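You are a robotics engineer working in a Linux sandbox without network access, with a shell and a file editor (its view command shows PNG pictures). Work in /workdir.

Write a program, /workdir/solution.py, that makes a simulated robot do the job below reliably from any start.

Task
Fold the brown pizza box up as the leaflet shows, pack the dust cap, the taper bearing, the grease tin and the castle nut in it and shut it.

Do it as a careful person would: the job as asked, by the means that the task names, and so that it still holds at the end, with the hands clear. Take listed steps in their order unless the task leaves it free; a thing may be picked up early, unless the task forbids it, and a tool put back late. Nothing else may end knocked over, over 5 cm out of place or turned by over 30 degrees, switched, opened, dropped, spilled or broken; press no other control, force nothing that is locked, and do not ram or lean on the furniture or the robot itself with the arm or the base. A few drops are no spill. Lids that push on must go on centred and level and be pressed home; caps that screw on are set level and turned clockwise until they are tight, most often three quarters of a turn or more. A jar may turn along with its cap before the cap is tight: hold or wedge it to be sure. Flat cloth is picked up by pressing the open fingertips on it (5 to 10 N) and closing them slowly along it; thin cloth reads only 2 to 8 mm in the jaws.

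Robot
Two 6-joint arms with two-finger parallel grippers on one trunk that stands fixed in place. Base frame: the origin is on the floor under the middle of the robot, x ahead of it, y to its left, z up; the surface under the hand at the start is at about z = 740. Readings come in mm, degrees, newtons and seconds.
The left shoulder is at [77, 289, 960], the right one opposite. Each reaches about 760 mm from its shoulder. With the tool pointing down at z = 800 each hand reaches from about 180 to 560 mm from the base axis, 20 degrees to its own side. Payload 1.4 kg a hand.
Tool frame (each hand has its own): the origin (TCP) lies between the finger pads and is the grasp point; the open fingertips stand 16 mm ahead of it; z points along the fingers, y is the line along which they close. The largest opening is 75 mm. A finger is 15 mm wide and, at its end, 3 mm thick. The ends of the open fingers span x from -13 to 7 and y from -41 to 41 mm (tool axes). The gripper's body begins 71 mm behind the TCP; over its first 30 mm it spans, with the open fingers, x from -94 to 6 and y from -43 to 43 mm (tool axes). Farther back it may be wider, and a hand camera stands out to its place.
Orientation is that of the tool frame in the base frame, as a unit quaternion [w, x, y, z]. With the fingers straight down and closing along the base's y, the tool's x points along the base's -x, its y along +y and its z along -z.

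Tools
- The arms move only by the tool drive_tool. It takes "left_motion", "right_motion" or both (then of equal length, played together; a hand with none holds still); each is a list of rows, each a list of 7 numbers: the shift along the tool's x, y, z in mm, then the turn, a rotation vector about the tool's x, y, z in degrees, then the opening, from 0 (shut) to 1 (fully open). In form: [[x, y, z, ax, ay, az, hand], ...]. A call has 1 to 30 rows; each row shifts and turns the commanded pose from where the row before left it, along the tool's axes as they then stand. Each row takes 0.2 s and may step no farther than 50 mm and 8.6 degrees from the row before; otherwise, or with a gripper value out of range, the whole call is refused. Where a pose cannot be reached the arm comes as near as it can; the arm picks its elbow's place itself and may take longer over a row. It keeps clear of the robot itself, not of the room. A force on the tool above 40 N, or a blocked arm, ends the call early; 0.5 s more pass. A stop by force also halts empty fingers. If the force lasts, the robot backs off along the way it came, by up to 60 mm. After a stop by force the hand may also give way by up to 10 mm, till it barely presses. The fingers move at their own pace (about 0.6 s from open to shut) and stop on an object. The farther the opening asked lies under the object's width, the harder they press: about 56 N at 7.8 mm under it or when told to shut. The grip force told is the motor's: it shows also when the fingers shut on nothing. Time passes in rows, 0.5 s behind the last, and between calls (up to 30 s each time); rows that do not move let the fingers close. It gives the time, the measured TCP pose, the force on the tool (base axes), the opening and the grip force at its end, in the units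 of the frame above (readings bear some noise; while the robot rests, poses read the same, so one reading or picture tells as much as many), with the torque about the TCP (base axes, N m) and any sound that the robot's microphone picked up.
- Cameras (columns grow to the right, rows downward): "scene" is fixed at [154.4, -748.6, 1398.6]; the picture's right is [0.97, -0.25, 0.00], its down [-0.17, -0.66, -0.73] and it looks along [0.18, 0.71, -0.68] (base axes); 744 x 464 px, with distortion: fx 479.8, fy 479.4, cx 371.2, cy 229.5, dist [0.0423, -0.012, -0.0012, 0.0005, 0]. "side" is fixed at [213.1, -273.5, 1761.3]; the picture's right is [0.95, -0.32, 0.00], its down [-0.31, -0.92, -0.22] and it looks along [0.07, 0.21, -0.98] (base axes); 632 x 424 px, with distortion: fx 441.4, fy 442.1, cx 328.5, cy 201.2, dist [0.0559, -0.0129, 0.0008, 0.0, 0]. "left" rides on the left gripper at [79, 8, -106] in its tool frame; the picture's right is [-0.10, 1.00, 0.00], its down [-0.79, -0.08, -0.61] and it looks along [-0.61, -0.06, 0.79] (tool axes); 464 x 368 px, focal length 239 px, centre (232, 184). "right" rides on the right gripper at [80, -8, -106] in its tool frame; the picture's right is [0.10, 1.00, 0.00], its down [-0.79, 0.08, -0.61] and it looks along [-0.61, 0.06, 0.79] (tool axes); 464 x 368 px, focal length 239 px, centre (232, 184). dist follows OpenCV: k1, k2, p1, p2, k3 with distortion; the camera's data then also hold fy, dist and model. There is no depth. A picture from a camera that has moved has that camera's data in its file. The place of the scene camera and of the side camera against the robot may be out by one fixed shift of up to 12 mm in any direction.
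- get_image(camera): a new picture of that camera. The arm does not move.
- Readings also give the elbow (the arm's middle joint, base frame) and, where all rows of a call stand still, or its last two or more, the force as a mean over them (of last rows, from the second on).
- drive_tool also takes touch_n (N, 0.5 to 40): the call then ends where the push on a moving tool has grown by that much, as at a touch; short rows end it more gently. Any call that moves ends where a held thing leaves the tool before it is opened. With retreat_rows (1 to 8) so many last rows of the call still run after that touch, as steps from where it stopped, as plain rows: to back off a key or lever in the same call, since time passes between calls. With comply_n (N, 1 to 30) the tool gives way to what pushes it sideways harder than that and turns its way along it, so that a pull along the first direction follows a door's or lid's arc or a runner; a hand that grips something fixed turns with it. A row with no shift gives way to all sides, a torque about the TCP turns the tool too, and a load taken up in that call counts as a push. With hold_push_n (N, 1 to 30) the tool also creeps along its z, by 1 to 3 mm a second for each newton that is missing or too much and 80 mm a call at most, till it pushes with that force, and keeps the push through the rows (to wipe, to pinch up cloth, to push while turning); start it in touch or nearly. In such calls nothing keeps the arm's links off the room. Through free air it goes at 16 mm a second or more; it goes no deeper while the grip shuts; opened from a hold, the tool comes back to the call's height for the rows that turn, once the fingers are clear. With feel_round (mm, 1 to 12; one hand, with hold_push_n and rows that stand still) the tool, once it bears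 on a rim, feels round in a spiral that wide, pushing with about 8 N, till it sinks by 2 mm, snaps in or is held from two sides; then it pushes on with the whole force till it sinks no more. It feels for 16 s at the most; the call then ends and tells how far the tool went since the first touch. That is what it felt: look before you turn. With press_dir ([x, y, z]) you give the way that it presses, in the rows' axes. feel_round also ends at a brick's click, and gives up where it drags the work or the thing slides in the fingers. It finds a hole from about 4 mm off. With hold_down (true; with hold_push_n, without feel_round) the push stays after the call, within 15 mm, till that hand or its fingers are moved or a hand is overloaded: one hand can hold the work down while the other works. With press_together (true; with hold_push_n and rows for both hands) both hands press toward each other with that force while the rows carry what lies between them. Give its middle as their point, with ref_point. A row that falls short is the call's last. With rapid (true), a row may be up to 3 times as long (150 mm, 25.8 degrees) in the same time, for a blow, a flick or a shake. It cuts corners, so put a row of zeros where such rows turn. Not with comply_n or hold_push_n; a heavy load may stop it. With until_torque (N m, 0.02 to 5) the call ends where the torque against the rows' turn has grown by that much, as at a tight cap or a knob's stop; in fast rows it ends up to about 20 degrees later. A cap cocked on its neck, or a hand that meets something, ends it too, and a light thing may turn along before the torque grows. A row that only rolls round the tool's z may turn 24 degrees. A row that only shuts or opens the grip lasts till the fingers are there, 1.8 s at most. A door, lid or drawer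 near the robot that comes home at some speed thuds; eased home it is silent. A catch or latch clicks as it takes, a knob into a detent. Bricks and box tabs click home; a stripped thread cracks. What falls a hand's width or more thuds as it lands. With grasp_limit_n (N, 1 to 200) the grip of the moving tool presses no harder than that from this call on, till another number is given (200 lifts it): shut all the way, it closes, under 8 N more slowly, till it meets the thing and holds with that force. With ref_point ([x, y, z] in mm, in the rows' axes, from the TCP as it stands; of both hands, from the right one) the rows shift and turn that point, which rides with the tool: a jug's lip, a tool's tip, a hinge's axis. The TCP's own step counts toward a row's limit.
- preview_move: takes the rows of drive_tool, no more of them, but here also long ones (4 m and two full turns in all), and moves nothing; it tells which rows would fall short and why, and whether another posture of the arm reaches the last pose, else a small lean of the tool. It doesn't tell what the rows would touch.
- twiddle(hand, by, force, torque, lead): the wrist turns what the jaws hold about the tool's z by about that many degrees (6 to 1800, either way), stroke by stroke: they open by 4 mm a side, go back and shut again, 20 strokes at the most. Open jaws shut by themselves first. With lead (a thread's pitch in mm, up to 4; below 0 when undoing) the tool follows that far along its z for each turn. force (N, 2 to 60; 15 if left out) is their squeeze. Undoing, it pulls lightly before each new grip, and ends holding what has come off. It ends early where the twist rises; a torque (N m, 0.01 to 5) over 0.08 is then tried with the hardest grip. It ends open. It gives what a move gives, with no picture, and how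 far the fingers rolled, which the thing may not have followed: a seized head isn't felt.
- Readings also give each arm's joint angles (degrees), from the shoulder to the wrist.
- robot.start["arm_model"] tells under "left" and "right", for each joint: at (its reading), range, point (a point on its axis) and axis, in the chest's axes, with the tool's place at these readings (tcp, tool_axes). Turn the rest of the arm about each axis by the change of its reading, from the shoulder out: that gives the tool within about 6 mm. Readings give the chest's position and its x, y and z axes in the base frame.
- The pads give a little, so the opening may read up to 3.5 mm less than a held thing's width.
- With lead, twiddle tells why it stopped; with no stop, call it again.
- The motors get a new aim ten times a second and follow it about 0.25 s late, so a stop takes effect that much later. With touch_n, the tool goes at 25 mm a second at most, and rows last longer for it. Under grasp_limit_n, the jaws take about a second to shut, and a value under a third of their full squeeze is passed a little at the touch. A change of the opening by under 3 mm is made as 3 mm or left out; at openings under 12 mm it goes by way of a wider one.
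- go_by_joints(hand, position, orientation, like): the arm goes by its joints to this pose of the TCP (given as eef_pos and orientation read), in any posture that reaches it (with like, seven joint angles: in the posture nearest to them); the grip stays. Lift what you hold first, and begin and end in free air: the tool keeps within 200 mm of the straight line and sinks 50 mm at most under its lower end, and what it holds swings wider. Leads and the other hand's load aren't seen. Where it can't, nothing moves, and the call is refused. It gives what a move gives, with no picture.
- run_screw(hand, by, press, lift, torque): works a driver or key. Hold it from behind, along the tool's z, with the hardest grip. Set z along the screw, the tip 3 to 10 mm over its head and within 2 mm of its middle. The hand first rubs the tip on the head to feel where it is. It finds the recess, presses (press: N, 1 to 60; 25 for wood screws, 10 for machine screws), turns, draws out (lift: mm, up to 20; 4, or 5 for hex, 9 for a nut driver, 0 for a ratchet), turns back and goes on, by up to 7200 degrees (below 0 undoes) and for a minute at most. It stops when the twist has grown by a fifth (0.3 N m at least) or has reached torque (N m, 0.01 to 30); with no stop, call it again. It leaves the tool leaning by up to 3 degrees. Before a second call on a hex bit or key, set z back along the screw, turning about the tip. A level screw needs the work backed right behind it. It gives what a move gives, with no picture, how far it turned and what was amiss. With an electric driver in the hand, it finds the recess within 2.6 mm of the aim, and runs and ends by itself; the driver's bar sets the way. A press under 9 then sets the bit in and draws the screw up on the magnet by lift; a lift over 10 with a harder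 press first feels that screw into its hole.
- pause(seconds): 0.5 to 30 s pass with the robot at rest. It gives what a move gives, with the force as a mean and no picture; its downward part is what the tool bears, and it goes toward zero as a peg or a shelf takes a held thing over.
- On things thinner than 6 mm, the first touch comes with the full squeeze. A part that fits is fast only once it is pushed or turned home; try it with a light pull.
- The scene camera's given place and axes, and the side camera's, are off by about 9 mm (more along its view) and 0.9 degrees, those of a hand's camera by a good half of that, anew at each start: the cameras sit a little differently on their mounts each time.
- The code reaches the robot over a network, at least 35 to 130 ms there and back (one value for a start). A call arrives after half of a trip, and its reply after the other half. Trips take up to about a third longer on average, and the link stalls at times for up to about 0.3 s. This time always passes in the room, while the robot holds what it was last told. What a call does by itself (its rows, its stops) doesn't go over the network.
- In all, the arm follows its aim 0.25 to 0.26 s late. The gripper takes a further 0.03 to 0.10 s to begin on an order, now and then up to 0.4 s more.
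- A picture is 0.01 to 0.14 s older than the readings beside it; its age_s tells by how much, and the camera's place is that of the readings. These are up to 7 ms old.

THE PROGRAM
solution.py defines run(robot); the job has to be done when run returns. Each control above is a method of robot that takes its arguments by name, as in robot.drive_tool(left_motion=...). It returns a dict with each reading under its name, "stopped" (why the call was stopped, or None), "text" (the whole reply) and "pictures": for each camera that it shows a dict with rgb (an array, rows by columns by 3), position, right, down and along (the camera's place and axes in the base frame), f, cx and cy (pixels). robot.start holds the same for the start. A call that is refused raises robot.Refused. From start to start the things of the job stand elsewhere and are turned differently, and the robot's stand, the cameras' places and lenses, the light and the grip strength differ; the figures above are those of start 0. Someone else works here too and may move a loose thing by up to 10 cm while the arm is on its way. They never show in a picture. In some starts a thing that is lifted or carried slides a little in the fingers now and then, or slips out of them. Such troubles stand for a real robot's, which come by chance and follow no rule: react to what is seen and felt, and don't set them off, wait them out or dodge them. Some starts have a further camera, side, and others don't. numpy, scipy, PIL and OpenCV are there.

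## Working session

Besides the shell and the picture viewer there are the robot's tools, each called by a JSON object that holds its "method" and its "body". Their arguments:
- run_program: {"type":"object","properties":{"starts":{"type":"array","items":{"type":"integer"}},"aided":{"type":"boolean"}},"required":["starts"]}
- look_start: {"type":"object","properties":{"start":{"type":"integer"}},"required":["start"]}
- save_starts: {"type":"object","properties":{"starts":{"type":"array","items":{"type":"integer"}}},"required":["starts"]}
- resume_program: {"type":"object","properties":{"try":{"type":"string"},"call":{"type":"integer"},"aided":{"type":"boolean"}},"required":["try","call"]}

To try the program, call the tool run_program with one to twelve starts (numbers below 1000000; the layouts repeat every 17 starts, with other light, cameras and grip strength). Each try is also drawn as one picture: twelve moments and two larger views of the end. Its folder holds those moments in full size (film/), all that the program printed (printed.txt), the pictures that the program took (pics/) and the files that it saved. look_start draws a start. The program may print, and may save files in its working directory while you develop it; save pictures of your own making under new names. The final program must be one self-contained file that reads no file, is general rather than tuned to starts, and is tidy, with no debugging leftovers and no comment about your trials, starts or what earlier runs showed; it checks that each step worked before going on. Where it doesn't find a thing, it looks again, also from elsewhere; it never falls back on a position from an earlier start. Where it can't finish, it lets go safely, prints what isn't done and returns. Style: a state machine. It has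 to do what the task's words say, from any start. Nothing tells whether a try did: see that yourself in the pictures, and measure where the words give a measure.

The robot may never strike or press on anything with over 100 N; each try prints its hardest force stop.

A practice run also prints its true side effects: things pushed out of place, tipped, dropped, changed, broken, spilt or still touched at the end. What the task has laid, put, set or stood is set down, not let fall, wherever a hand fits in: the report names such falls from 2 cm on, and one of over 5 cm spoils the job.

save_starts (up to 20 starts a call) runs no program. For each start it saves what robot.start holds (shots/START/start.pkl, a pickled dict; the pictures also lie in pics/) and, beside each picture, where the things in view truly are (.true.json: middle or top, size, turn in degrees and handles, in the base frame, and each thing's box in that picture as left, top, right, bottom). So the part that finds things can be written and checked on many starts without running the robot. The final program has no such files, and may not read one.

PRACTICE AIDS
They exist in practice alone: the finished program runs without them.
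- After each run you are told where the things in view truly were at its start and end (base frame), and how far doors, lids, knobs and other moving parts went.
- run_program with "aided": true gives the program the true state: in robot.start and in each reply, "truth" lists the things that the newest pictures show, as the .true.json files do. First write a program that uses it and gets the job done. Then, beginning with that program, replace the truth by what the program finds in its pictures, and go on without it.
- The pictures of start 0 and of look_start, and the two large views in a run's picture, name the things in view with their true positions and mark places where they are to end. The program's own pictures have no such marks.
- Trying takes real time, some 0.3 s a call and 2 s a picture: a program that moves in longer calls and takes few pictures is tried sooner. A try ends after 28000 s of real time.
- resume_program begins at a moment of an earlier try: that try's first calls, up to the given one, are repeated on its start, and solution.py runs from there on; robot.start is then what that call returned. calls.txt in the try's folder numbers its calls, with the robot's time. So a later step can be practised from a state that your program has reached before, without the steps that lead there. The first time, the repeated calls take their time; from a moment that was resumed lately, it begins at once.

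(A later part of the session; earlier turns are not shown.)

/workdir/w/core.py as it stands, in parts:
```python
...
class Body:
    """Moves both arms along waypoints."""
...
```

View /workdir/w/o.png

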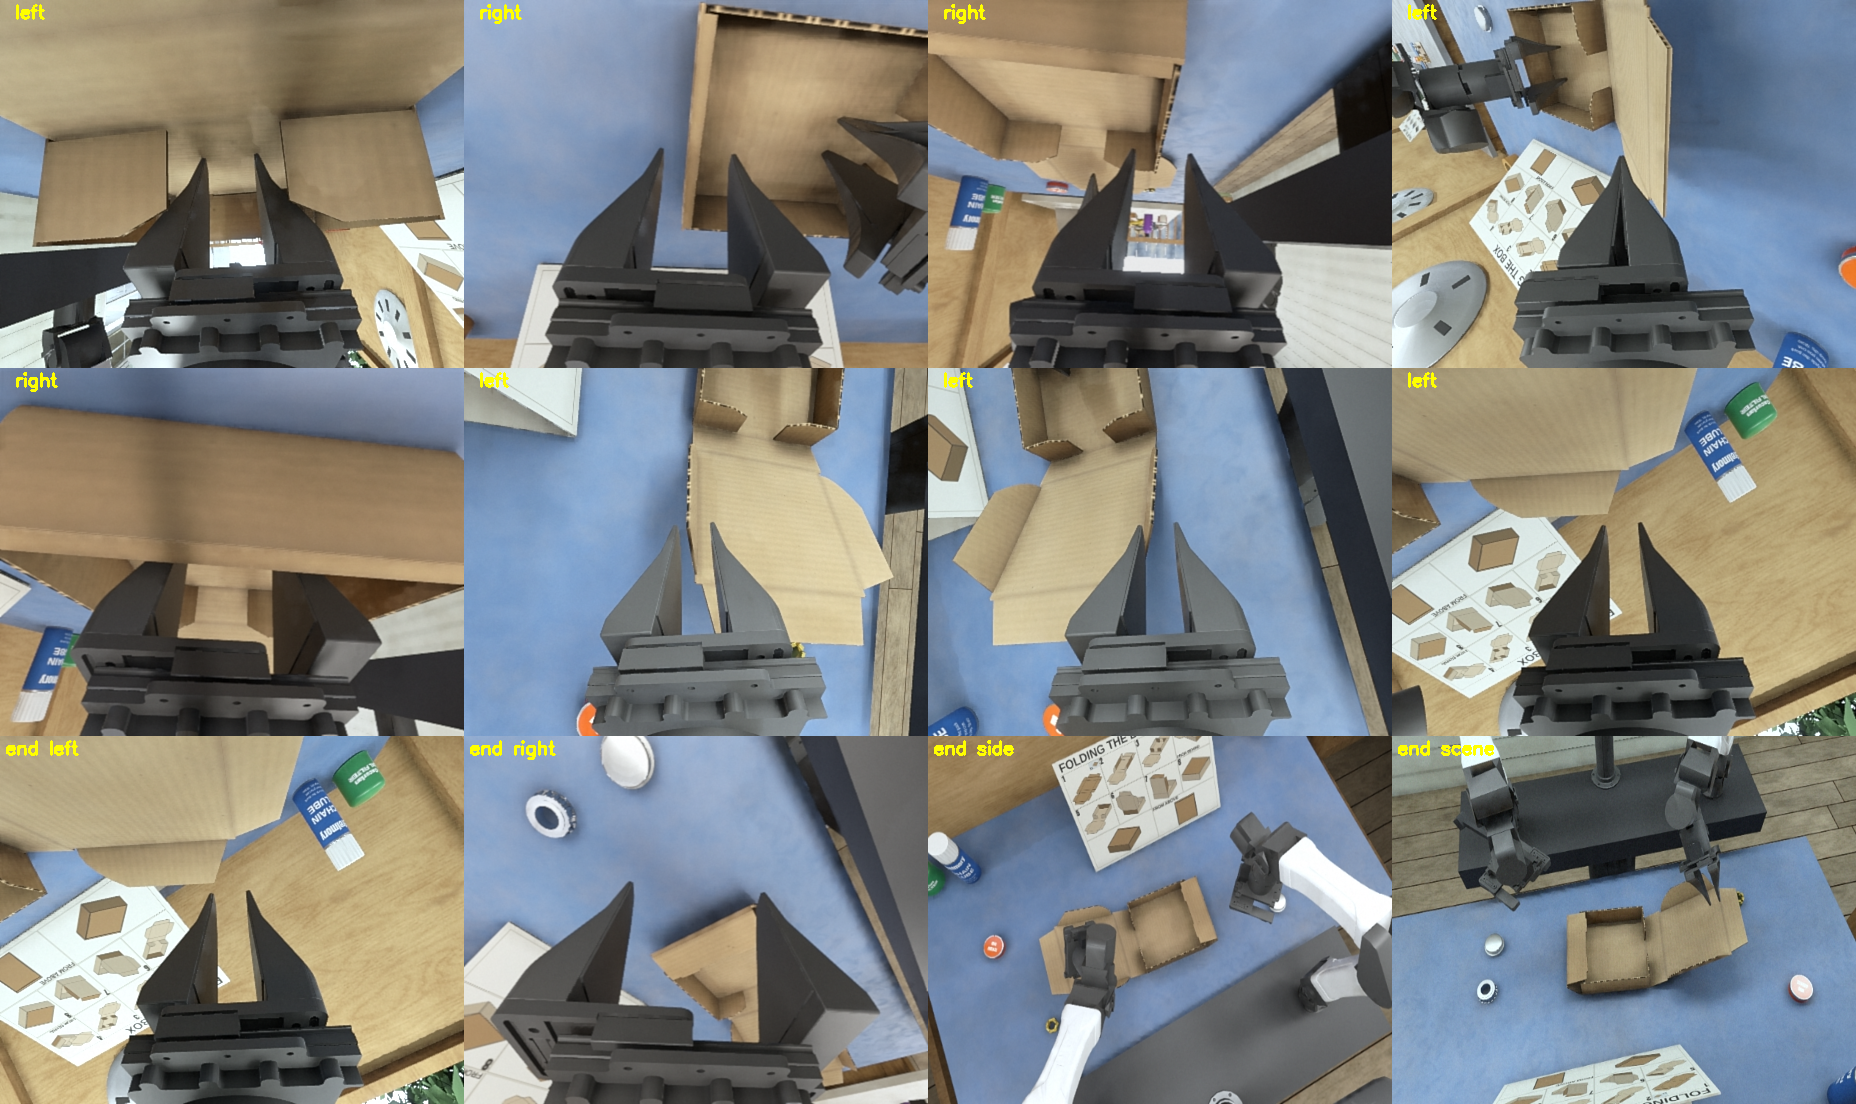

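```bash
cd /workdir
awk 'NR>=168 && NR<=176 || NR>=218' runs/052*/calls.txt | tr '\n' ';'
```

```text
168 350.9 s get_image;169 352.9 s drive_tool;170 353.0 s get_image;171 354.6 s drive_tool;172 354.7 s get_image;173 354.8 s get_image;174 354.9 s get_image;175 357.4 s drive_tool;176 359.8 s drive_tool;218 472.1 s pause;219 475.4 s drive_tool;220 475.5 s get_image;221 475.6 s get_image;222 479.8 s drive_tool;223 481.0 s drive_tool;224 483.4 s drive_tool;225 490.1 s drive_tool;226 491.9 s drive_tool;227 496.6 s pause;228 499.8 s drive_tool;229 499.9 s get_image;230 500.0 s get_image;231 502.2 s drive_tool;232 505.9 s drive_tool;233 506.0 s get_image;234 506.1 s get_image;235 506.2 s get_image;236 506.3 s get_image;237 506.4 s get_image;
```

```bash
cd /workdir; wc -l w/*.py; cat w/core.py
```

```text
   51 w/cal1.py
   35 w/cal2.py
   10 w/cal3.py
   29 w/cal4.py
   14 w/cal5.py
  276 w/core.py
   61 w/dev.py
   54 w/dry.py
   46 w/ex.py
   51 w/exp.py
   18 w/fg.py
  351 w/job.py
   11 w/kfit.py
   22 w/kfit2.py
   37 w/kin.py
   36 w/lib0.py
   89 w/lib1.py
   23 w/ortho.py
   21 w/reach.py
   27 w/scan.py
   26 w/tips.py
   13 w/top.py
 1301 total
import re

import numpy as np
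import cv2
from scipy.spatial.transform import Rotation

# ---------------------------------------------------------------- geometry

UP = np.array([0.0, 0.0, 1.0])


def sin(degrees):
    return np.sin(np.radians(degrees))


def cos(degrees):
    return np.cos(np.radians(degrees))


def tan(degrees):
    return np.tan(np.radians(degrees))


def vec(*values):
    return np.array(values, float)


def norm(v):
    return float(np.linalg.norm(v))


def unit(v):
    return np.asarray(v, float) / norm(v)


def limited(v, most):
    return v * min(1.0, most / max(norm(v), 1e-9))


def rotation(rotvec):
    """Matrix of a rotation vector given in degrees."""
    return cv2.Rodrigues(np.radians(np.asarray(rotvec, float)))[0]


def rotvec(matrix):
    return np.degrees(Rotation.from_matrix(matrix).as_rotvec())


def axes(z, x):
    """Tool axes with the fingers along z and the camera side towards x."""
    z = unit(z)
    y = unit(np.cross(z, x))
    return np.column_stack([np.cross(y, z), y, z])


def wrap(degrees):
    return (degrees + 180.0) % 360.0 - 180.0


class Trouble(Exception):
    """A step has not gone as planned."""


# -------------------------------------------------------------------- arms

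JOINTS = [0, 1, 3, 4, 5, 6]
JOINT_STIFFNESS = vec(250, 380, 240, 22, 14.5, 11)  # N m per radian
TIP = vec(0, 0, 16)
OPEN = 75.0
NO_FORCE = np.zeros(3)
HAND_BALLS = np.array([(x, y, z, 12) for x in (-82, -6) for y in (-40, 40) for z in (-81, -108)]
                      + [(85, 0, -131, 22), (-44, 0, -146, 34), (-44, 0, -181, 38)], float)  # from the fingertips
PLATFORM_FRONT, PLATFORM_LOW, PLATFORM_TOP = 170.0, 800.0, 860.0


class Way:
    """A waypoint: the point between the fingertips, tool axes, opening in mm, the force to exert,
    and the pace in mm per row at which it is approached."""

    def __init__(self, tip, turn, grip, force=NO_FORCE, pace=None):
        self.tip, self.turn, self.pace = np.array(tip, float), turn, pace
        self.grip, self.force = float(grip), np.array(force, float)

    def but(self, shift=0.0, **changes):
        values = dict(tip=self.tip + shift, turn=self.turn, grip=self.grip, force=self.force)
        return Way(**{**values, **changes})

    def towards(self, other, share):
        turn = self.turn @ rotation(rotvec(self.turn.T @ other.turn) * share)
        mix = lambda a, b: a + (b - a) * share
        return Way(mix(self.tip, other.tip), turn, mix(self.grip, other.grip), mix(self.force, other.force))


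class Arm:
    """One arm: its kinematics, the errors of its readings, and its springy joints."""

    def __init__(self, start, name):
        model, chest = start["arm_model"][name], np.array(start["chest position"])
        self.name = name
        self.zero = np.array(model["at"])[JOINTS]
        self.limits = np.array(model["range"])[JOINTS]
        self.points = np.array(model["point"])[JOINTS] + chest
        self.hinges = np.array([unit(axis) for axis in np.array(model["axis"])[JOINTS]])
        self.tcp = np.array(model["tcp"]) + chest
        left, _, right = np.linalg.svd(np.array(model["tool_axes"]).T)
        self.tool = left @ right
        self.errors = np.zeros(12)  # joint offsets, shift and turn of the shoulder
        self.read(start)
        self.settle(min(self.width, OPEN))

    def forward(self, joints):
        """TCP, tool axes, and a point and the direction of each joint's axis."""
        turn, shift, points, hinges = np.eye(3), np.zeros(3), [], []
        for point, hinge, angle in zip(self.points, self.hinges, joints - self.zero):
            points.append(turn @ point + shift)
            hinges.append(turn @ hinge)
            step = rotation(hinge * angle)
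            shift = turn @ (point - step @ point) + shift
            turn = turn @ step
        return turn @ self.tcp + shift, turn @ self.tool, np.array(points), np.array(hinges)

    def inverse(self, tcp, turn, joints, margin=0.0, rounds=60):
        for _ in range(rounds):
            at, held, points, hinges = self.forward(joints)
            miss = np.r_[tcp - at, 200 * np.radians(rotvec(turn @ held.T))]
            if norm(miss) < 0.03:
                break
            jacobian = np.vstack([np.cross(hinges, at - points).T, 200 * hinges.T])
            step = np.degrees(jacobian.T @ np.linalg.solve(jacobian @ jacobian.T + 25 * np.eye(6), miss))
            joints = joints + step * min(1.0, 15 / np.abs(step).max())
            joints = np.clip(joints, self.limits[:, 0] + margin, self.limits[:, 1] - margin)
        return joints, norm(miss)

    def true_pose(self, joints, errors=None):
        """Where the fingertips truly are at these joint readings."""
        errors = self.errors if errors is None else errors
        tcp, turn = self.forward(joints + errors[:6])[:2]
        base, shoulder = rotation(errors[9:12]), self.points[0]
        return base @ (tcp + turn @ TIP - shoulder) + shoulder + errors[6:9], base @ turn

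    def joints_for(self, way, near):
        """The joint readings at which the fingertips are truly at a waypoint, and by how much they miss."""
        base, shoulder = rotation(self.errors[9:12]), self.points[0]
        turn = base.T @ way.turn
        tcp = base.T @ (way.tip - self.errors[6:9] - shoulder) + shoulder - turn @ TIP
        joints, miss = self.inverse(tcp, turn, near + self.errors[:6], margin=-10)
        return joints - self.errors[:6], miss

    def tip_jacobian(self, joints):
        tcp, turn, points, hinges = self.forward(joints)
        return np.cross(hinges, tcp + turn @ TIP - points).T / 1000

    def stiffness(self):
        """Stiffness at the fingertips, in N per mm."""
        jacobian = self.tip_jacobian(self.aim_joints)
        return np.linalg.inv(jacobian @ np.diag(1 / JOINT_STIFFNESS) @ jacobian.T) / 1000

    def read(self, reply):
        w, x, y, z = reply[self.name + "_orientation"]
        self.reading = np.array(reply[self.name + "_eef_pos"]), Rotation.from_quat([x, y, z, w]).as_matrix()
        self.joints = self.inverse(*self.reading, np.array(reply[self.name + "_joint angles"])[JOINTS], -10, 4)[0]
        self.width = reply[self.name + "_width"]
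        self.squeeze = reply[self.name + "_finger_force"]
        self.load = np.array(reply[self.name + "_contact_force"])

    def settle(self, grip):
        """Take the measured pose as the commanded one."""
        self.command, self.aim_joints = self.reading, self.joints
        self.aim = Way(*self.true_pose(self.joints), grip)

    @property
    def now(self):
        return Way(*self.true_pose(self.joints), self.width)

    def leeway(self, ways):
        """The least margin along waypoints: to the joints' limits in degrees, and to the robot's platform."""
        joints, least = self.aim_joints * vec(1, 1, 1, 1, 1, 0), 99.0
        for way in ways:
            joints, miss = self.joints_for(way, joints)
            x, _, z = (way.tip + HAND_BALLS[:, :3] @ way.turn.T).T
            gaps = np.hypot(np.maximum(0, x - PLATFORM_FRONT), z - np.clip(z, PLATFORM_LOW, PLATFORM_TOP))
            least = min(least, *(joints - self.limits[:, 0]), *(self.limits[:, 1] - joints), 99 - 50 * miss,
                        *(gaps - HAND_BALLS[:, 3]) / 3)
        return least

    def swing(self, start, end):
        """Waypoints from start to end along which the joints move evenly and the fingertips do not sink."""
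        first = self.joints_for(start, self.aim_joints)[0]
        last = self.joints_for(end, first * vec(1, 1, 1, 1, 1, 0))[0]
        count, ways = 1 + int(np.abs(last - first).max() / 14), []
        for share in np.arange(1, count) / count:
            tip, turn = self.true_pose(first + share * (last - first))
            tip[2] = max(tip[2], min(start.tip[2], end.tip[2]))
            ways.append(start.towards(end, share).but(tip=tip, turn=turn))
        return ways + [end]

    def reaches(self, way):
        return self.leeway([way]) > 3

    def solve(self, way, near):
        """Joint readings at a waypoint, and the joint command that exerts its force there."""
        joints, miss = self.joints_for(way, near)
        loaded = joints + np.degrees(self.tip_jacobian(joints).T @ way.force / JOINT_STIFFNESS)
        if miss > 1 or (loaded < self.limits[:, 0] + 1).any() or (loaded > self.limits[:, 1] - 1).any():
            raise Trouble(f"the {self.name} hand cannot reach {way.tip.round()} {loaded.round()}")
        return joints, loaded


class Body:
    """Moves both arms along waypoints."""

    def __init__(self, robot):
        self.robot = robot
        self.arms = [Arm(robot.start, name) for name in ("left", "right")]
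        self.reply = robot.start
        self.clicks = 0

    def take(self, reply):
        self.reply = reply
        for arm in self.arms:
            arm.read(reply)
        return reply

    def plan(self, paths, mm, degrees):
        """Rows for each arm with the waypoint that each leads to, and the aim that stands after the last."""
        state = {arm: (arm.aim, arm.aim_joints, arm.command) for arm in paths}
        rows = []
        for index in range(max(map(len, paths.values()))):
            legs = {arm: (state[arm][0], path[min(index, len(path) - 1)]) for arm, path in paths.items()}
            count = max(max(norm(b.tip - a.tip) / (b.pace or mm), norm(rotvec(a.turn.T @ b.turn)) / degrees,
                            norm(b.force - a.force) / 5) for a, b in legs.values())
            count = max(1, int(np.ceil(count - 0.01)))
            for step in range(1, count + 1):
                goals = {}
                for arm, (a, b) in legs.items():
                    way = a.towards(b, step / count)
                    joints, loaded = arm.solve(way, state[arm][1])
                    goals[arm] = way, joints, arm.forward(loaded)[:2]
                moves = {arm: (goals[arm][2][0] - state[arm][2][0], rotvec(state[arm][2][1].T @ goals[arm][2][1]))
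                         for arm in paths}
                parts = 1 + int(max(max(norm(shift) / 48, norm(turn) / 8.4) for shift, turn in moves.values()))
                for part in range(parts):
                    row = {"waypoint": index}
                    for arm, (shift, turn) in moves.items():
                        held = state[arm][2][1] @ rotation(turn * part / parts)
                        grip = np.clip(goals[arm][0].grip / OPEN, 0, 1)
                        row[arm] = [float(x) for x in (*held.T @ shift / parts, *turn / parts, grip)]
                    rows.append(row)
                state = goals
        return rows, state

    def move(self, paths, mm=30, degrees=7, carrying=False, **options):
        """Play the paths (arm: waypoints) together. A stop raises Trouble."""
        rows, state = self.plan(paths, mm, degrees)
        for first in range(0, len(rows), 30):
            motions = {arm.name + "_motion": [row[arm] for row in rows[first:first + 30]] for arm in paths}
            reply = self.take(self.robot.drive_tool(**motions, **options))
            self.clicks += "click" in reply["text"]
            if reply["stopped"] or "out of reach" in reply["text"]:
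                for arm in paths:
                    arm.settle(min(arm.width, OPEN))
                slip = re.search(r"row (\d+).*left the tool", reply["stopped"] or "")
                if slip and not carrying:
                    index = rows[first + int(slip.group(1)) - 1]["waypoint"]
                    rest = {arm: path[min(index, len(path) - 1):] for arm, path in paths.items()}
                    return self.move(rest, mm, degrees, **options)
                raise Trouble(reply["stopped"] or [l for l in reply["text"].split("\n") if "reach" in l][0])
        for arm in paths:
            arm.aim, arm.aim_joints, arm.command = state[arm]

    def correction(self, arm, gain=0.7, level=False):
        """The added force that would bring the fingertips to their aim; if level, without any push down."""
        miss, stiffness = arm.aim.tip - arm.now.tip, arm.stiffness()
        if level:
            return limited(gain * np.r_[np.linalg.solve(np.linalg.inv(stiffness)[:2, :2], miss[:2]), 0], 5)
        return limited(gain * stiffness @ miss, 4)
```

```bash
cd /workdir; cat w/job.py
```

```text
from core import *

# --------------------------------------------------------------------- job

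TABLE = 740.0
CARD = 3.0
LEVEL = vec(1, 1, 0)
FLEX = 0.5  # mm by which the readings run ahead of the fingertips for each newton asked for
FINGER_SECTION = np.array([(x, y, 0.0) for x in (6, -17) for y in (-4.5, 4.5)])  # shut, some way above the tips
CREASE = 1.25  # N mm that it takes to fold each mm of a crease
SET_SHARE, SET_FROM = 0.64, 15.0  # a crease keeps this share of what it was bent beyond this angle


def toe(turn):
    """How far the lowest corner of a fingertip lies below its middle."""
    return 5.5 * abs(turn[2, 0])


def settled(peak):
    """The angle to which a crease springs back."""
    return max(0.0, min(SET_SHARE * (peak - SET_FROM), 0.58 * peak))


def resistance(angle, rest, width):
    """The moment, in N mm, that it takes to bend a crease from its rest to this angle."""
    return CREASE * width * min(1.0, (angle - rest) / (SET_FROM + rest / SET_SHARE - rest))


class Flap:
    """A panel that lies flat at first: a point on its crease, the way it points, and its length."""

    def __init__(self, name, point, outward, length, width):
        self.name, self.point, self.outward = name, vec(*point, 0), vec(*outward, 0)
        self.length, self.width = length, width


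class Job:
    # ---- frames
    def at(self, u, v, w=0.0):
        return self.box.point(vec(u, v, w))

    def held(self, z, x):
        return axes(self.box.direction(z), self.box.direction(x))

    def leaning(self, side, lean, outward=(0, 0, 0), tilt=0.0):
        """Tool axes for a hand that leans to its camera's side, and tilts outward."""
        return self.held(-UP - vec(*side) * tan(lean) - vec(*outward) * tan(tilt) / cos(lean), side)

    def go(self, arm, *ways, **options):
        self.body.move({arm: list(ways)}, **options)

    def travel(self, arm, way, clear=70.0):
        """Go up, across and down to a waypoint."""
        height = max(TABLE + clear, way.tip[2])
        start = arm.aim.but(force=NO_FORCE)
        lifted = start.but(UP * max(0.0, height - start.tip[2]))
        above = height - way.tip[2]
        self.go(arm, lifted, *arm.swing(lifted, way.but(UP * above)), way.but(UP * min(above, 12.0)), way.but(pace=4))

    def park(self, arm):
        side = 1 if arm.name == "left" else -1
        self.travel(arm, Way(vec(270, side * 290, TABLE + 170), axes(-UP, vec(-1, side, 0)), OPEN))

    # ---- holding the blank down
    def pin(self, arm, way, push=18.0):
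        way = way.but(UP * toe(way.turn))
        self.travel(arm, way.but(UP * 12))
        self.go(arm, way, way.but(force=-5 * UP), way.but(force=-5 * UP), mm=5)
        landed = way.but(tip=arm.now.tip, force=-push * UP)
        self.go(arm, landed, landed)
        self.pinned = arm, arm.now.tip

    def unpin(self, height=15):
        arm, _ = self.pinned
        free = arm.aim.but(tip=arm.now.tip, force=NO_FORCE)
        self.go(arm, free, free.but(UP * 15), free.but(UP * height, pace=30), mm=8)
        self.pinned = None

    def dwell(self):
        """Give a bent crease time to take its set."""
        self.body.take(self.robot.pause(seconds=4))

    def drift(self):
        """How far the blank has slid since it was pinned."""
        arm, tip = self.pinned
        return (arm.now.tip - tip - FLEX * arm.aim.force) * LEVEL

    def braced(self, arm, ways):
        """Follow waypoints relative to the pinned blank, with the holding hand taking up the push."""
        holder, _ = self.pinned
        path = [way.but(self.drift(), pace=way.pace) for way in ways]
        brace = [holder.aim.but(force=holder.aim.force * UP - 0.6 * way.force * LEVEL) for way in ways]
        self.body.move({arm: path, holder: brace}, mm=10)

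    def ease_back(self, arm, ways):
        """Go back along waypoints while the force dies away."""
        holder, force = self.pinned[0], arm.aim.force
        shares = np.linspace(1, 0, len(ways) + 1)[1:] ** 2
        self.body.move({arm: [way.but(self.drift(), force=force * share) for way, share in zip(ways, shares)],
                        holder: [holder.aim.but(force=holder.aim.force * vec(share, share, 1)) for share in shares]}, mm=12)

    def drag(self, arm, spot, side, goal, yaw):
        """Slide the blank under two fingertips until its base is at goal, turned by yaw."""
        way = Way(self.at(*spot, CARD), self.held(-UP, side), OPEN)
        self.pin(arm, way, push=10)
        turn = rotation(UP * wrap(yaw - self.box.yaw))
        tip = vec(*goal, TABLE) + turn @ (arm.now.tip - self.at(0, 0))
        end = Way(tip, turn @ way.turn, OPEN, arm.aim.force)
        self.go(arm, end, mm=12, degrees=3)
        for _ in range(6):
            if norm((end.tip - arm.now.tip)[:2]) < 4:
                break
            self.go(arm, end.but(force=arm.aim.force + self.body.correction(arm, gain=0.9, level=True)))
        self.unpin()

    # ---- folding
    def prise(self, arm, flap, side, angle, roll, push=(20, 24), squeeze=15, lean=0):
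        """Straddle the crease, pinch the flap's edge against the fingertip on the blank, and roll it up."""
        outward, crease = self.box.direction(flap.outward), self.box.point(flap.point)
        side = self.box.direction(side)

        def way(inset, height, tilt, span, push=0.0, grip=None):
            turn = axes((outward * sin(tilt) - UP * cos(tilt)) * cos(lean) - side * sin(lean), side)
            across = outward * cos(tilt) + UP * sin(tilt)
            tip = crease - inset * outward + (height + 5.5 * sin(lean)) * UP + across * span / 2
            return Way(tip, turn, span if grip is None else grip, -push * UP)

        def edge(angle, tilt, inset):
            """The flap's edge as seen from the inner fingertip: along the jaws, and up the fingers."""
            far = inset + flap.length * cos(angle) + CARD / 2 * sin(angle)
            high = flap.length * sin(angle) - CARD / 2 * (1 + cos(angle))
            return far * cos(tilt) + high * sin(tilt), high * cos(tilt) - far * sin(tilt)

        def inset_now():
            now = arm.now
            across = now.turn[:, 1] * np.sign(now.turn[:, 1] @ outward)
            return (crease - now.tip + across * now.grip / 2) @ outward

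        flat = angle < 4
        inset, tilt = (min(20.0, OPEN - 3 - flap.length), -2.5) if flat else (13.0, -1.0)
        span = edge(angle, tilt, inset)[0]
        wide = min(OPEN, span + (3 if flat else 8))
        self.travel(arm, way(inset, flap.length * sin(angle) + 14, tilt, wide))
        self.go(arm, way(inset, 8, tilt, wide), way(inset, CARD, tilt, wide), *[way(inset, CARD, tilt, wide, 6)] * 2,
                *[way(inset, CARD, tilt, wide, push[0])] * 2, mm=10)
        self.go(arm, *[way(inset, CARD, tilt, span, push[0], 0)] * 4, grasp_limit_n=squeeze)
        self.trace(arm, "closed", inset_now())
        inset = inset_now()
        depth, path = edge(angle, tilt, inset)[1], []
        for tilt in np.arange(tilt + 3, roll + 1, 3):
            while edge(angle, tilt, inset)[1] < depth:
                angle += 0.25
            path.append(way(inset, CARD, tilt, edge(angle, tilt, inset)[0], push[1], 0))
        self.go(arm, *path)
        self.trace(arm, "r", inset_now())
        inset, wide = inset_now() + 2, min(OPEN, arm.width + 14)
        arm.aim = arm.aim.but(grip=wide)
        self.go(arm, *[way(inset, 4, tilt, wide)] * 3, way(inset, flap.length * sin(angle) + 20, tilt / 2, wide), mm=20)

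    def bend(self, arm, flap, side, angle, peak, lean=39, tilt=7):
        """Push the pad of the outer finger against a flap's edge and carry the flap over until it is bent to peak."""
        outward, crease = self.box.direction(flap.outward), self.box.point(flap.point) + UP * CARD / 2
        turn = self.leaning(side, lean, flap.outward, tilt)
        across = turn[:, 1] * np.sign(turn[:, 1] @ outward)
        along = lambda a: outward * cos(a) + UP * sin(a)
        room = flap.length * sin(angle) + CARD / 2
        first_depth, preload = min(12.0, room), np.interp(angle, (10, 25, 55), (10, 7, 0))

        def corner(a, back=0.0):
            """The lowest corner of the outer fingertip, from the crease."""
            face, depth = max(a, 90 - tilt), np.interp(a, (60, 95), (first_depth, 11))
            return flap.length * along(a) - depth * along(face) + (CARD / 2 * sin(a) + back) * along(face - 90)

        def way(a, back=0.0):
            grip = np.interp(a, (60, 110), (OPEN, 36))
            lift = 1.2 * resistance(a, angle, flap.width) / norm(corner(a)) + np.interp(a, (125, 145), (0, 13))
            force = lift * along(a + 90) - np.interp(a, (50, 80), (preload, 0)) * along(a)
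            return Way(crease + corner(a, back) + UP * toe(turn) - across * grip / 2, turn, grip,
                       NO_FORCE if back else force, 2.5 if a < 45 else 7)

        self.travel(arm, way(angle, 6).but(UP * 5))
        self.go(arm, way(angle, 6).but(pace=2))
        self.braced(arm, [way(angle).but(force=way(angle).force * share - 3 * UP * (room < 10)) for share in (0.3, 0.6, 1, 1)])
        self.trace(arm)
        offset = (arm.now.tip - self.drift() - way(angle).tip) * (preload > 3)
        reached = angle if offset @ outward < -22 else self.follow(arm, way, angle, peak, offset)
        self.dwell()
        self.trace(arm, 'peak', reached)
        rest = max(SET_SHARE * (reached - SET_FROM), angle)
        if reached < 60:
            self.ease_back(arm, [way(reached, 10).but(UP * 10)] * 2)
        else:
            self.ease_back(arm, [way(a) for a in np.linspace(reached, rest - 10, 6)[1:]] + [way(rest - 10, 6).but(UP * 3)])
        return reached > peak - 6

    def follow(self, arm, way, start, peak, offset=NO_FORCE, grips_until=60, pace=1.0):
        """Drive the fingertips along way(angle) until they are measured at peak; gives the angle reached."""
        angles = np.arange(start - 10, peak + 20, 1.0)
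        track = np.array([way(a).tip for a in angles])
        arm.aim, reached = arm.aim.but(offset * LEVEL), start
        for _ in range(26):
            at = arm.now.tip - self.drift() - offset * np.interp(reached, (60, 130), (1, 0.7))
            nearest = np.linalg.norm(track - at, axis=1).argmin()
            stray = at - track[nearest]
            if norm(stray) > 16:
                break
            reached = angles[nearest]
            if reached > peak - 2.5:
                break
            step = min(peak - reached, pace * np.interp(reached, (10, 60, 115, 135), (7, 15, 15, 5)))
            shift = arm.aim.tip - self.drift() - track[nearest] - limited(0.5 * stray, 3) * (reached > grips_until)
            self.braced(arm, [way(a).but(limited(shift, 25), pace=way(a).pace) for a in (reached + step / 2, reached + step)])
            self.trace(arm, x=reached)
        return reached

    def twist(self, arm, frame, holds, start, peak, squeeze=30):
        """Take a flap by its faces, turn it from start to peak, and leave it at its rest.

        frame(angle, held) gives a point on the crease, the crease's direction and the flap's. Each of the holds to
        choose from is: a distance along the crease, one along the flap, the fingers' lean, and the camera's side."""
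        def way(a, hold, held=True, grip=0.0):
            (point, crease, along), (shift, radius, lean, facing) = frame(a, held), hold
            turn = axes(-crease * cos(lean) - along * sin(lean), facing * (along * cos(lean) - crease * sin(lean)))
            return Way(point + shift * crease + radius * along, turn, grip)

        def back(way):
            return way.but(-36 * way.turn[:, 2])

        def merit(choice):
            hold, lead = choice
            ways = [way(a, hold) for a in np.linspace(start + lead, peak, 6)]
            return min(arm.leeway([back(ways[0])] + ways), 12) - holds.index(hold) / 3 - lead / 10

        hold, lead = choice = max(((hold, lead) for hold in holds for lead in (0, 12, 24)), key=merit)
        if merit(choice) < 0:
            if peak - start < 110:
                raise Trouble(f"the {arm.name} hand cannot turn that flap")
            half = start + 85
            self.twist(arm, frame, holds, start, half, squeeze)
            return self.twist(arm, frame, holds, settled(half), peak, squeeze)
        first = way(start + lead, hold, False, 44).but(tip=way(start, hold, False).tip)
        self.travel(arm, back(first))
        self.go(arm, first, mm=12)
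        self.go(arm, first.but(grip=12), *[way(start + lead, hold)] * 4, grasp_limit_n=squeeze)
        self.trace(arm, f"grip{choice}", merit(choice))
        self.go(arm, *[way(a, hold) for a in np.linspace(start + lead, peak, 19)[1:]])
        self.dwell()
        self.trace(arm, "peak", 0)
        rest = settled(peak) + 2
        free = way(rest, hold, grip=20)
        self.go(arm, *[way(a, hold) for a in np.linspace(peak, rest, 9)[1:]], free, free, back(free))

    def turn_ear(self, arm, s, end, wall, angle, peak):
        def frame(a, held):
            tilt = 90 if held else wall
            up, inward = vec(s * cos(tilt), 0, sin(tilt)), vec(-s * sin(tilt), 0, cos(tilt))
            return (self.at(s * (83 if held else 85.5), 86 * end, 1.5), self.box.direction(up),
                    self.box.direction(vec(0, end, 0) * cos(a) + inward * sin(a)))

        holds = [(30, 34 + 4 * facing, lean, facing) for lean in (0, 12, -12, 24, -24) for facing in (1, -1)]
        self.twist(arm, frame, holds, angle, peak)

    def turn_wing(self, arm, s, wall, lid, angle, peak):
        def frame(a, held):
            up, inward = vec(0, cos(wall + lid), sin(wall + lid)), vec(0, -sin(wall + lid), cos(wall + lid))
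            return (self.at(79.5 * s, 89 + 51 * cos(wall), 1.5 + 51 * sin(wall)), self.box.direction(up),
                    self.box.direction(vec(s, 0, 0) * cos(a) + inward * sin(a)))

        holds = [(132, 25, 0, -1), (130, 25, 15, -1), (130, 32, 16, 1), (126, 25, 30, -1), (126, 28, 30, 1)]
        self.twist(arm, frame, holds, angle, peak, squeeze=45)

    def turn_flap(self, arm, wall, lid, angle, peak):
        def frame(a, held):
            lean = np.interp(a, (angle + 30, peak), (wall, min(wall, 172 - peak - lid)))
            point = vec(89, 1.5) + 51 * vec(cos(lean), sin(lean)) + 168 * vec(cos(lean + lid), sin(lean + lid))
            face = lean + lid + a
            return self.at(0, *point), self.box.direction((-1, 0, 0)), self.box.direction((0, cos(face), sin(face)))

        holds = [(-30, 22, lean, -1) for lean in (60, 70, 50, 40)]
        self.twist(arm, frame, holds, angle, peak, squeeze=45)

    def raise_lid(self, arm, wall):
        """Plough under the far end of the lid and carry it up until the back wall stands."""
        def way(a, back=0.0):
            along, inward = vec(cos(a), sin(a)), vec(-sin(a), cos(a))
            edge = vec(89, 1.5) + 263 * along
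            under = edge + 26 * vec(-sin(45), -cos(45)) - 6 * vec(-cos(45), sin(45))
            tip = under + np.interp(a, (45, 65), (0, 1)) * (edge - 24 * along - 4 * inward - under)
            return Way(self.at(0, *tip + vec(back, 0)), self.held((0, -1, -1), (-1, 0, 0)), 0, pace=16)

        self.travel(arm, way(wall - 3, 38))
        self.go(arm, way(wall - 3), *[way(a) for a in np.arange(wall, 97, 8)], way(97))
        self.dwell()
        self.trace(arm)
        self.go(arm, *[way(a) for a in np.linspace(97, 50, 6)], way(50, 45))

    def roll_over(self, arm, wall, curl):
        """Plough the front flaps up, then curl them over the ears between two fingertips and pinch them home."""
        def heading(a):
            return vec(-cos(a), sin(a))

        def way(wall, curl, force=(0, 0)):
            face = wall + curl
            corner = vec(-89, 1.5) + 51 * heading(wall) + 7 * heading(wall + min(0.85 * curl, 100))
            inner = corner + np.interp(face, (190, 235), (29, 39)) * heading(face) + np.interp(face, (60, 170), (4, 1.5)) * heading(face - 90)
            outer = vec(-89, 1.5) + 38 * heading(wall) + 1.5 * heading(wall - 90)
            span = inner - outer
            tilt = np.clip(np.degrees(np.arctan2(span[1], span[0])), 0, np.interp(face, (30, 90), (45, 50)))
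            across = vec(cos(tilt), sin(tilt))
            if face < 50:
                inner = corner + 49 * heading(face) + 20 * vec(sin(tilt), -cos(tilt)) - 5 * across
            grip = span @ across if face > 150 else np.interp(face, (60, 120), (0, 45))
            return Way(self.at(-8, *(inner - across * grip / 2)), self.held((0, sin(tilt), -cos(tilt)), (-1, 0, 0)), grip,
                       self.box.direction((0, *force)), 6)

        start = way(wall - 3, curl)
        self.travel(arm, start.but(self.box.direction((0, *(heading(wall + curl - 90) * 14 if wall + curl > 50 else (-32, 0))))))
        stages = [[(12, 0), (25, 3, (1, 1)), (40, 10, (1, 1))], [(55, 22, (2, 1)), (70, 40, (3, 0))], [(85, 66, (3, -1))],
                  [(90, 90, (3, -2))], [(90, 115, (3, -2))], [(90, 135, (2, -2))], [(90, 155, (2, -1))]]
        for stage in stages:
            if stage[-1][0] > wall:
                self.braced(arm, [way(step[0], max(curl, step[1]), *step[2:]) for step in stage if step[0] > wall - 6])
                self.robot.get_image(camera="side")
                self.trace(arm, f"{stage[-1][:2]}{(arm.now.tip - arm.aim.tip).round()}", 0)
        level = arm.now.tip * UP
        self.go(arm, *[way(90, a, (1, 2)).but(tip=way(90, a).tip * LEVEL + level, grip=0) for a in (160, 170, 180, 180, 180, 180, 180)], grasp_limit_n=50)
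        self.show("left")
        self.trace(arm, "pinch", 0)
        free = way(90, 180).but(grip=40)
        self.go(arm, free, free, free.but(UP * 70))

    def heave(self, arm, hold, pivot, axis, peak, share=0.75):
        """Take a standing wall by its faces and tip the blank up about the crease of the pinned flap."""
        self.travel(arm, hold, clear=80)
        self.go(arm, *[hold.but(grip=0)] * 3, grasp_limit_n=25)
        hold = arm.now.but(grip=0)

        def way(a):
            tip = pivot + rotation(axis * a) @ (hold.tip - pivot)
            return Way(tip, rotation(axis * a * share) @ hold.turn, 0, 2 * sin(2 * a) * UP)

        while not arm.reaches(way(peak)):
            peak -= 2
        self.go(arm, *[way(a) for a in np.linspace(0, peak, 13)[1:]])
        self.trace(arm)
        rest = SET_SHARE * (peak - SET_FROM)
        self.go(arm, *[way(a) for a in np.linspace(peak, rest + 3, 7)[1:]])
        self.unpin(45)
        self.go(arm, *[way(a) for a in np.linspace(rest + 3, 0, 7)[1:]])
        free = way(0).but(grip=30)
        self.go(arm, free, free, free.but(UP * 45))
```

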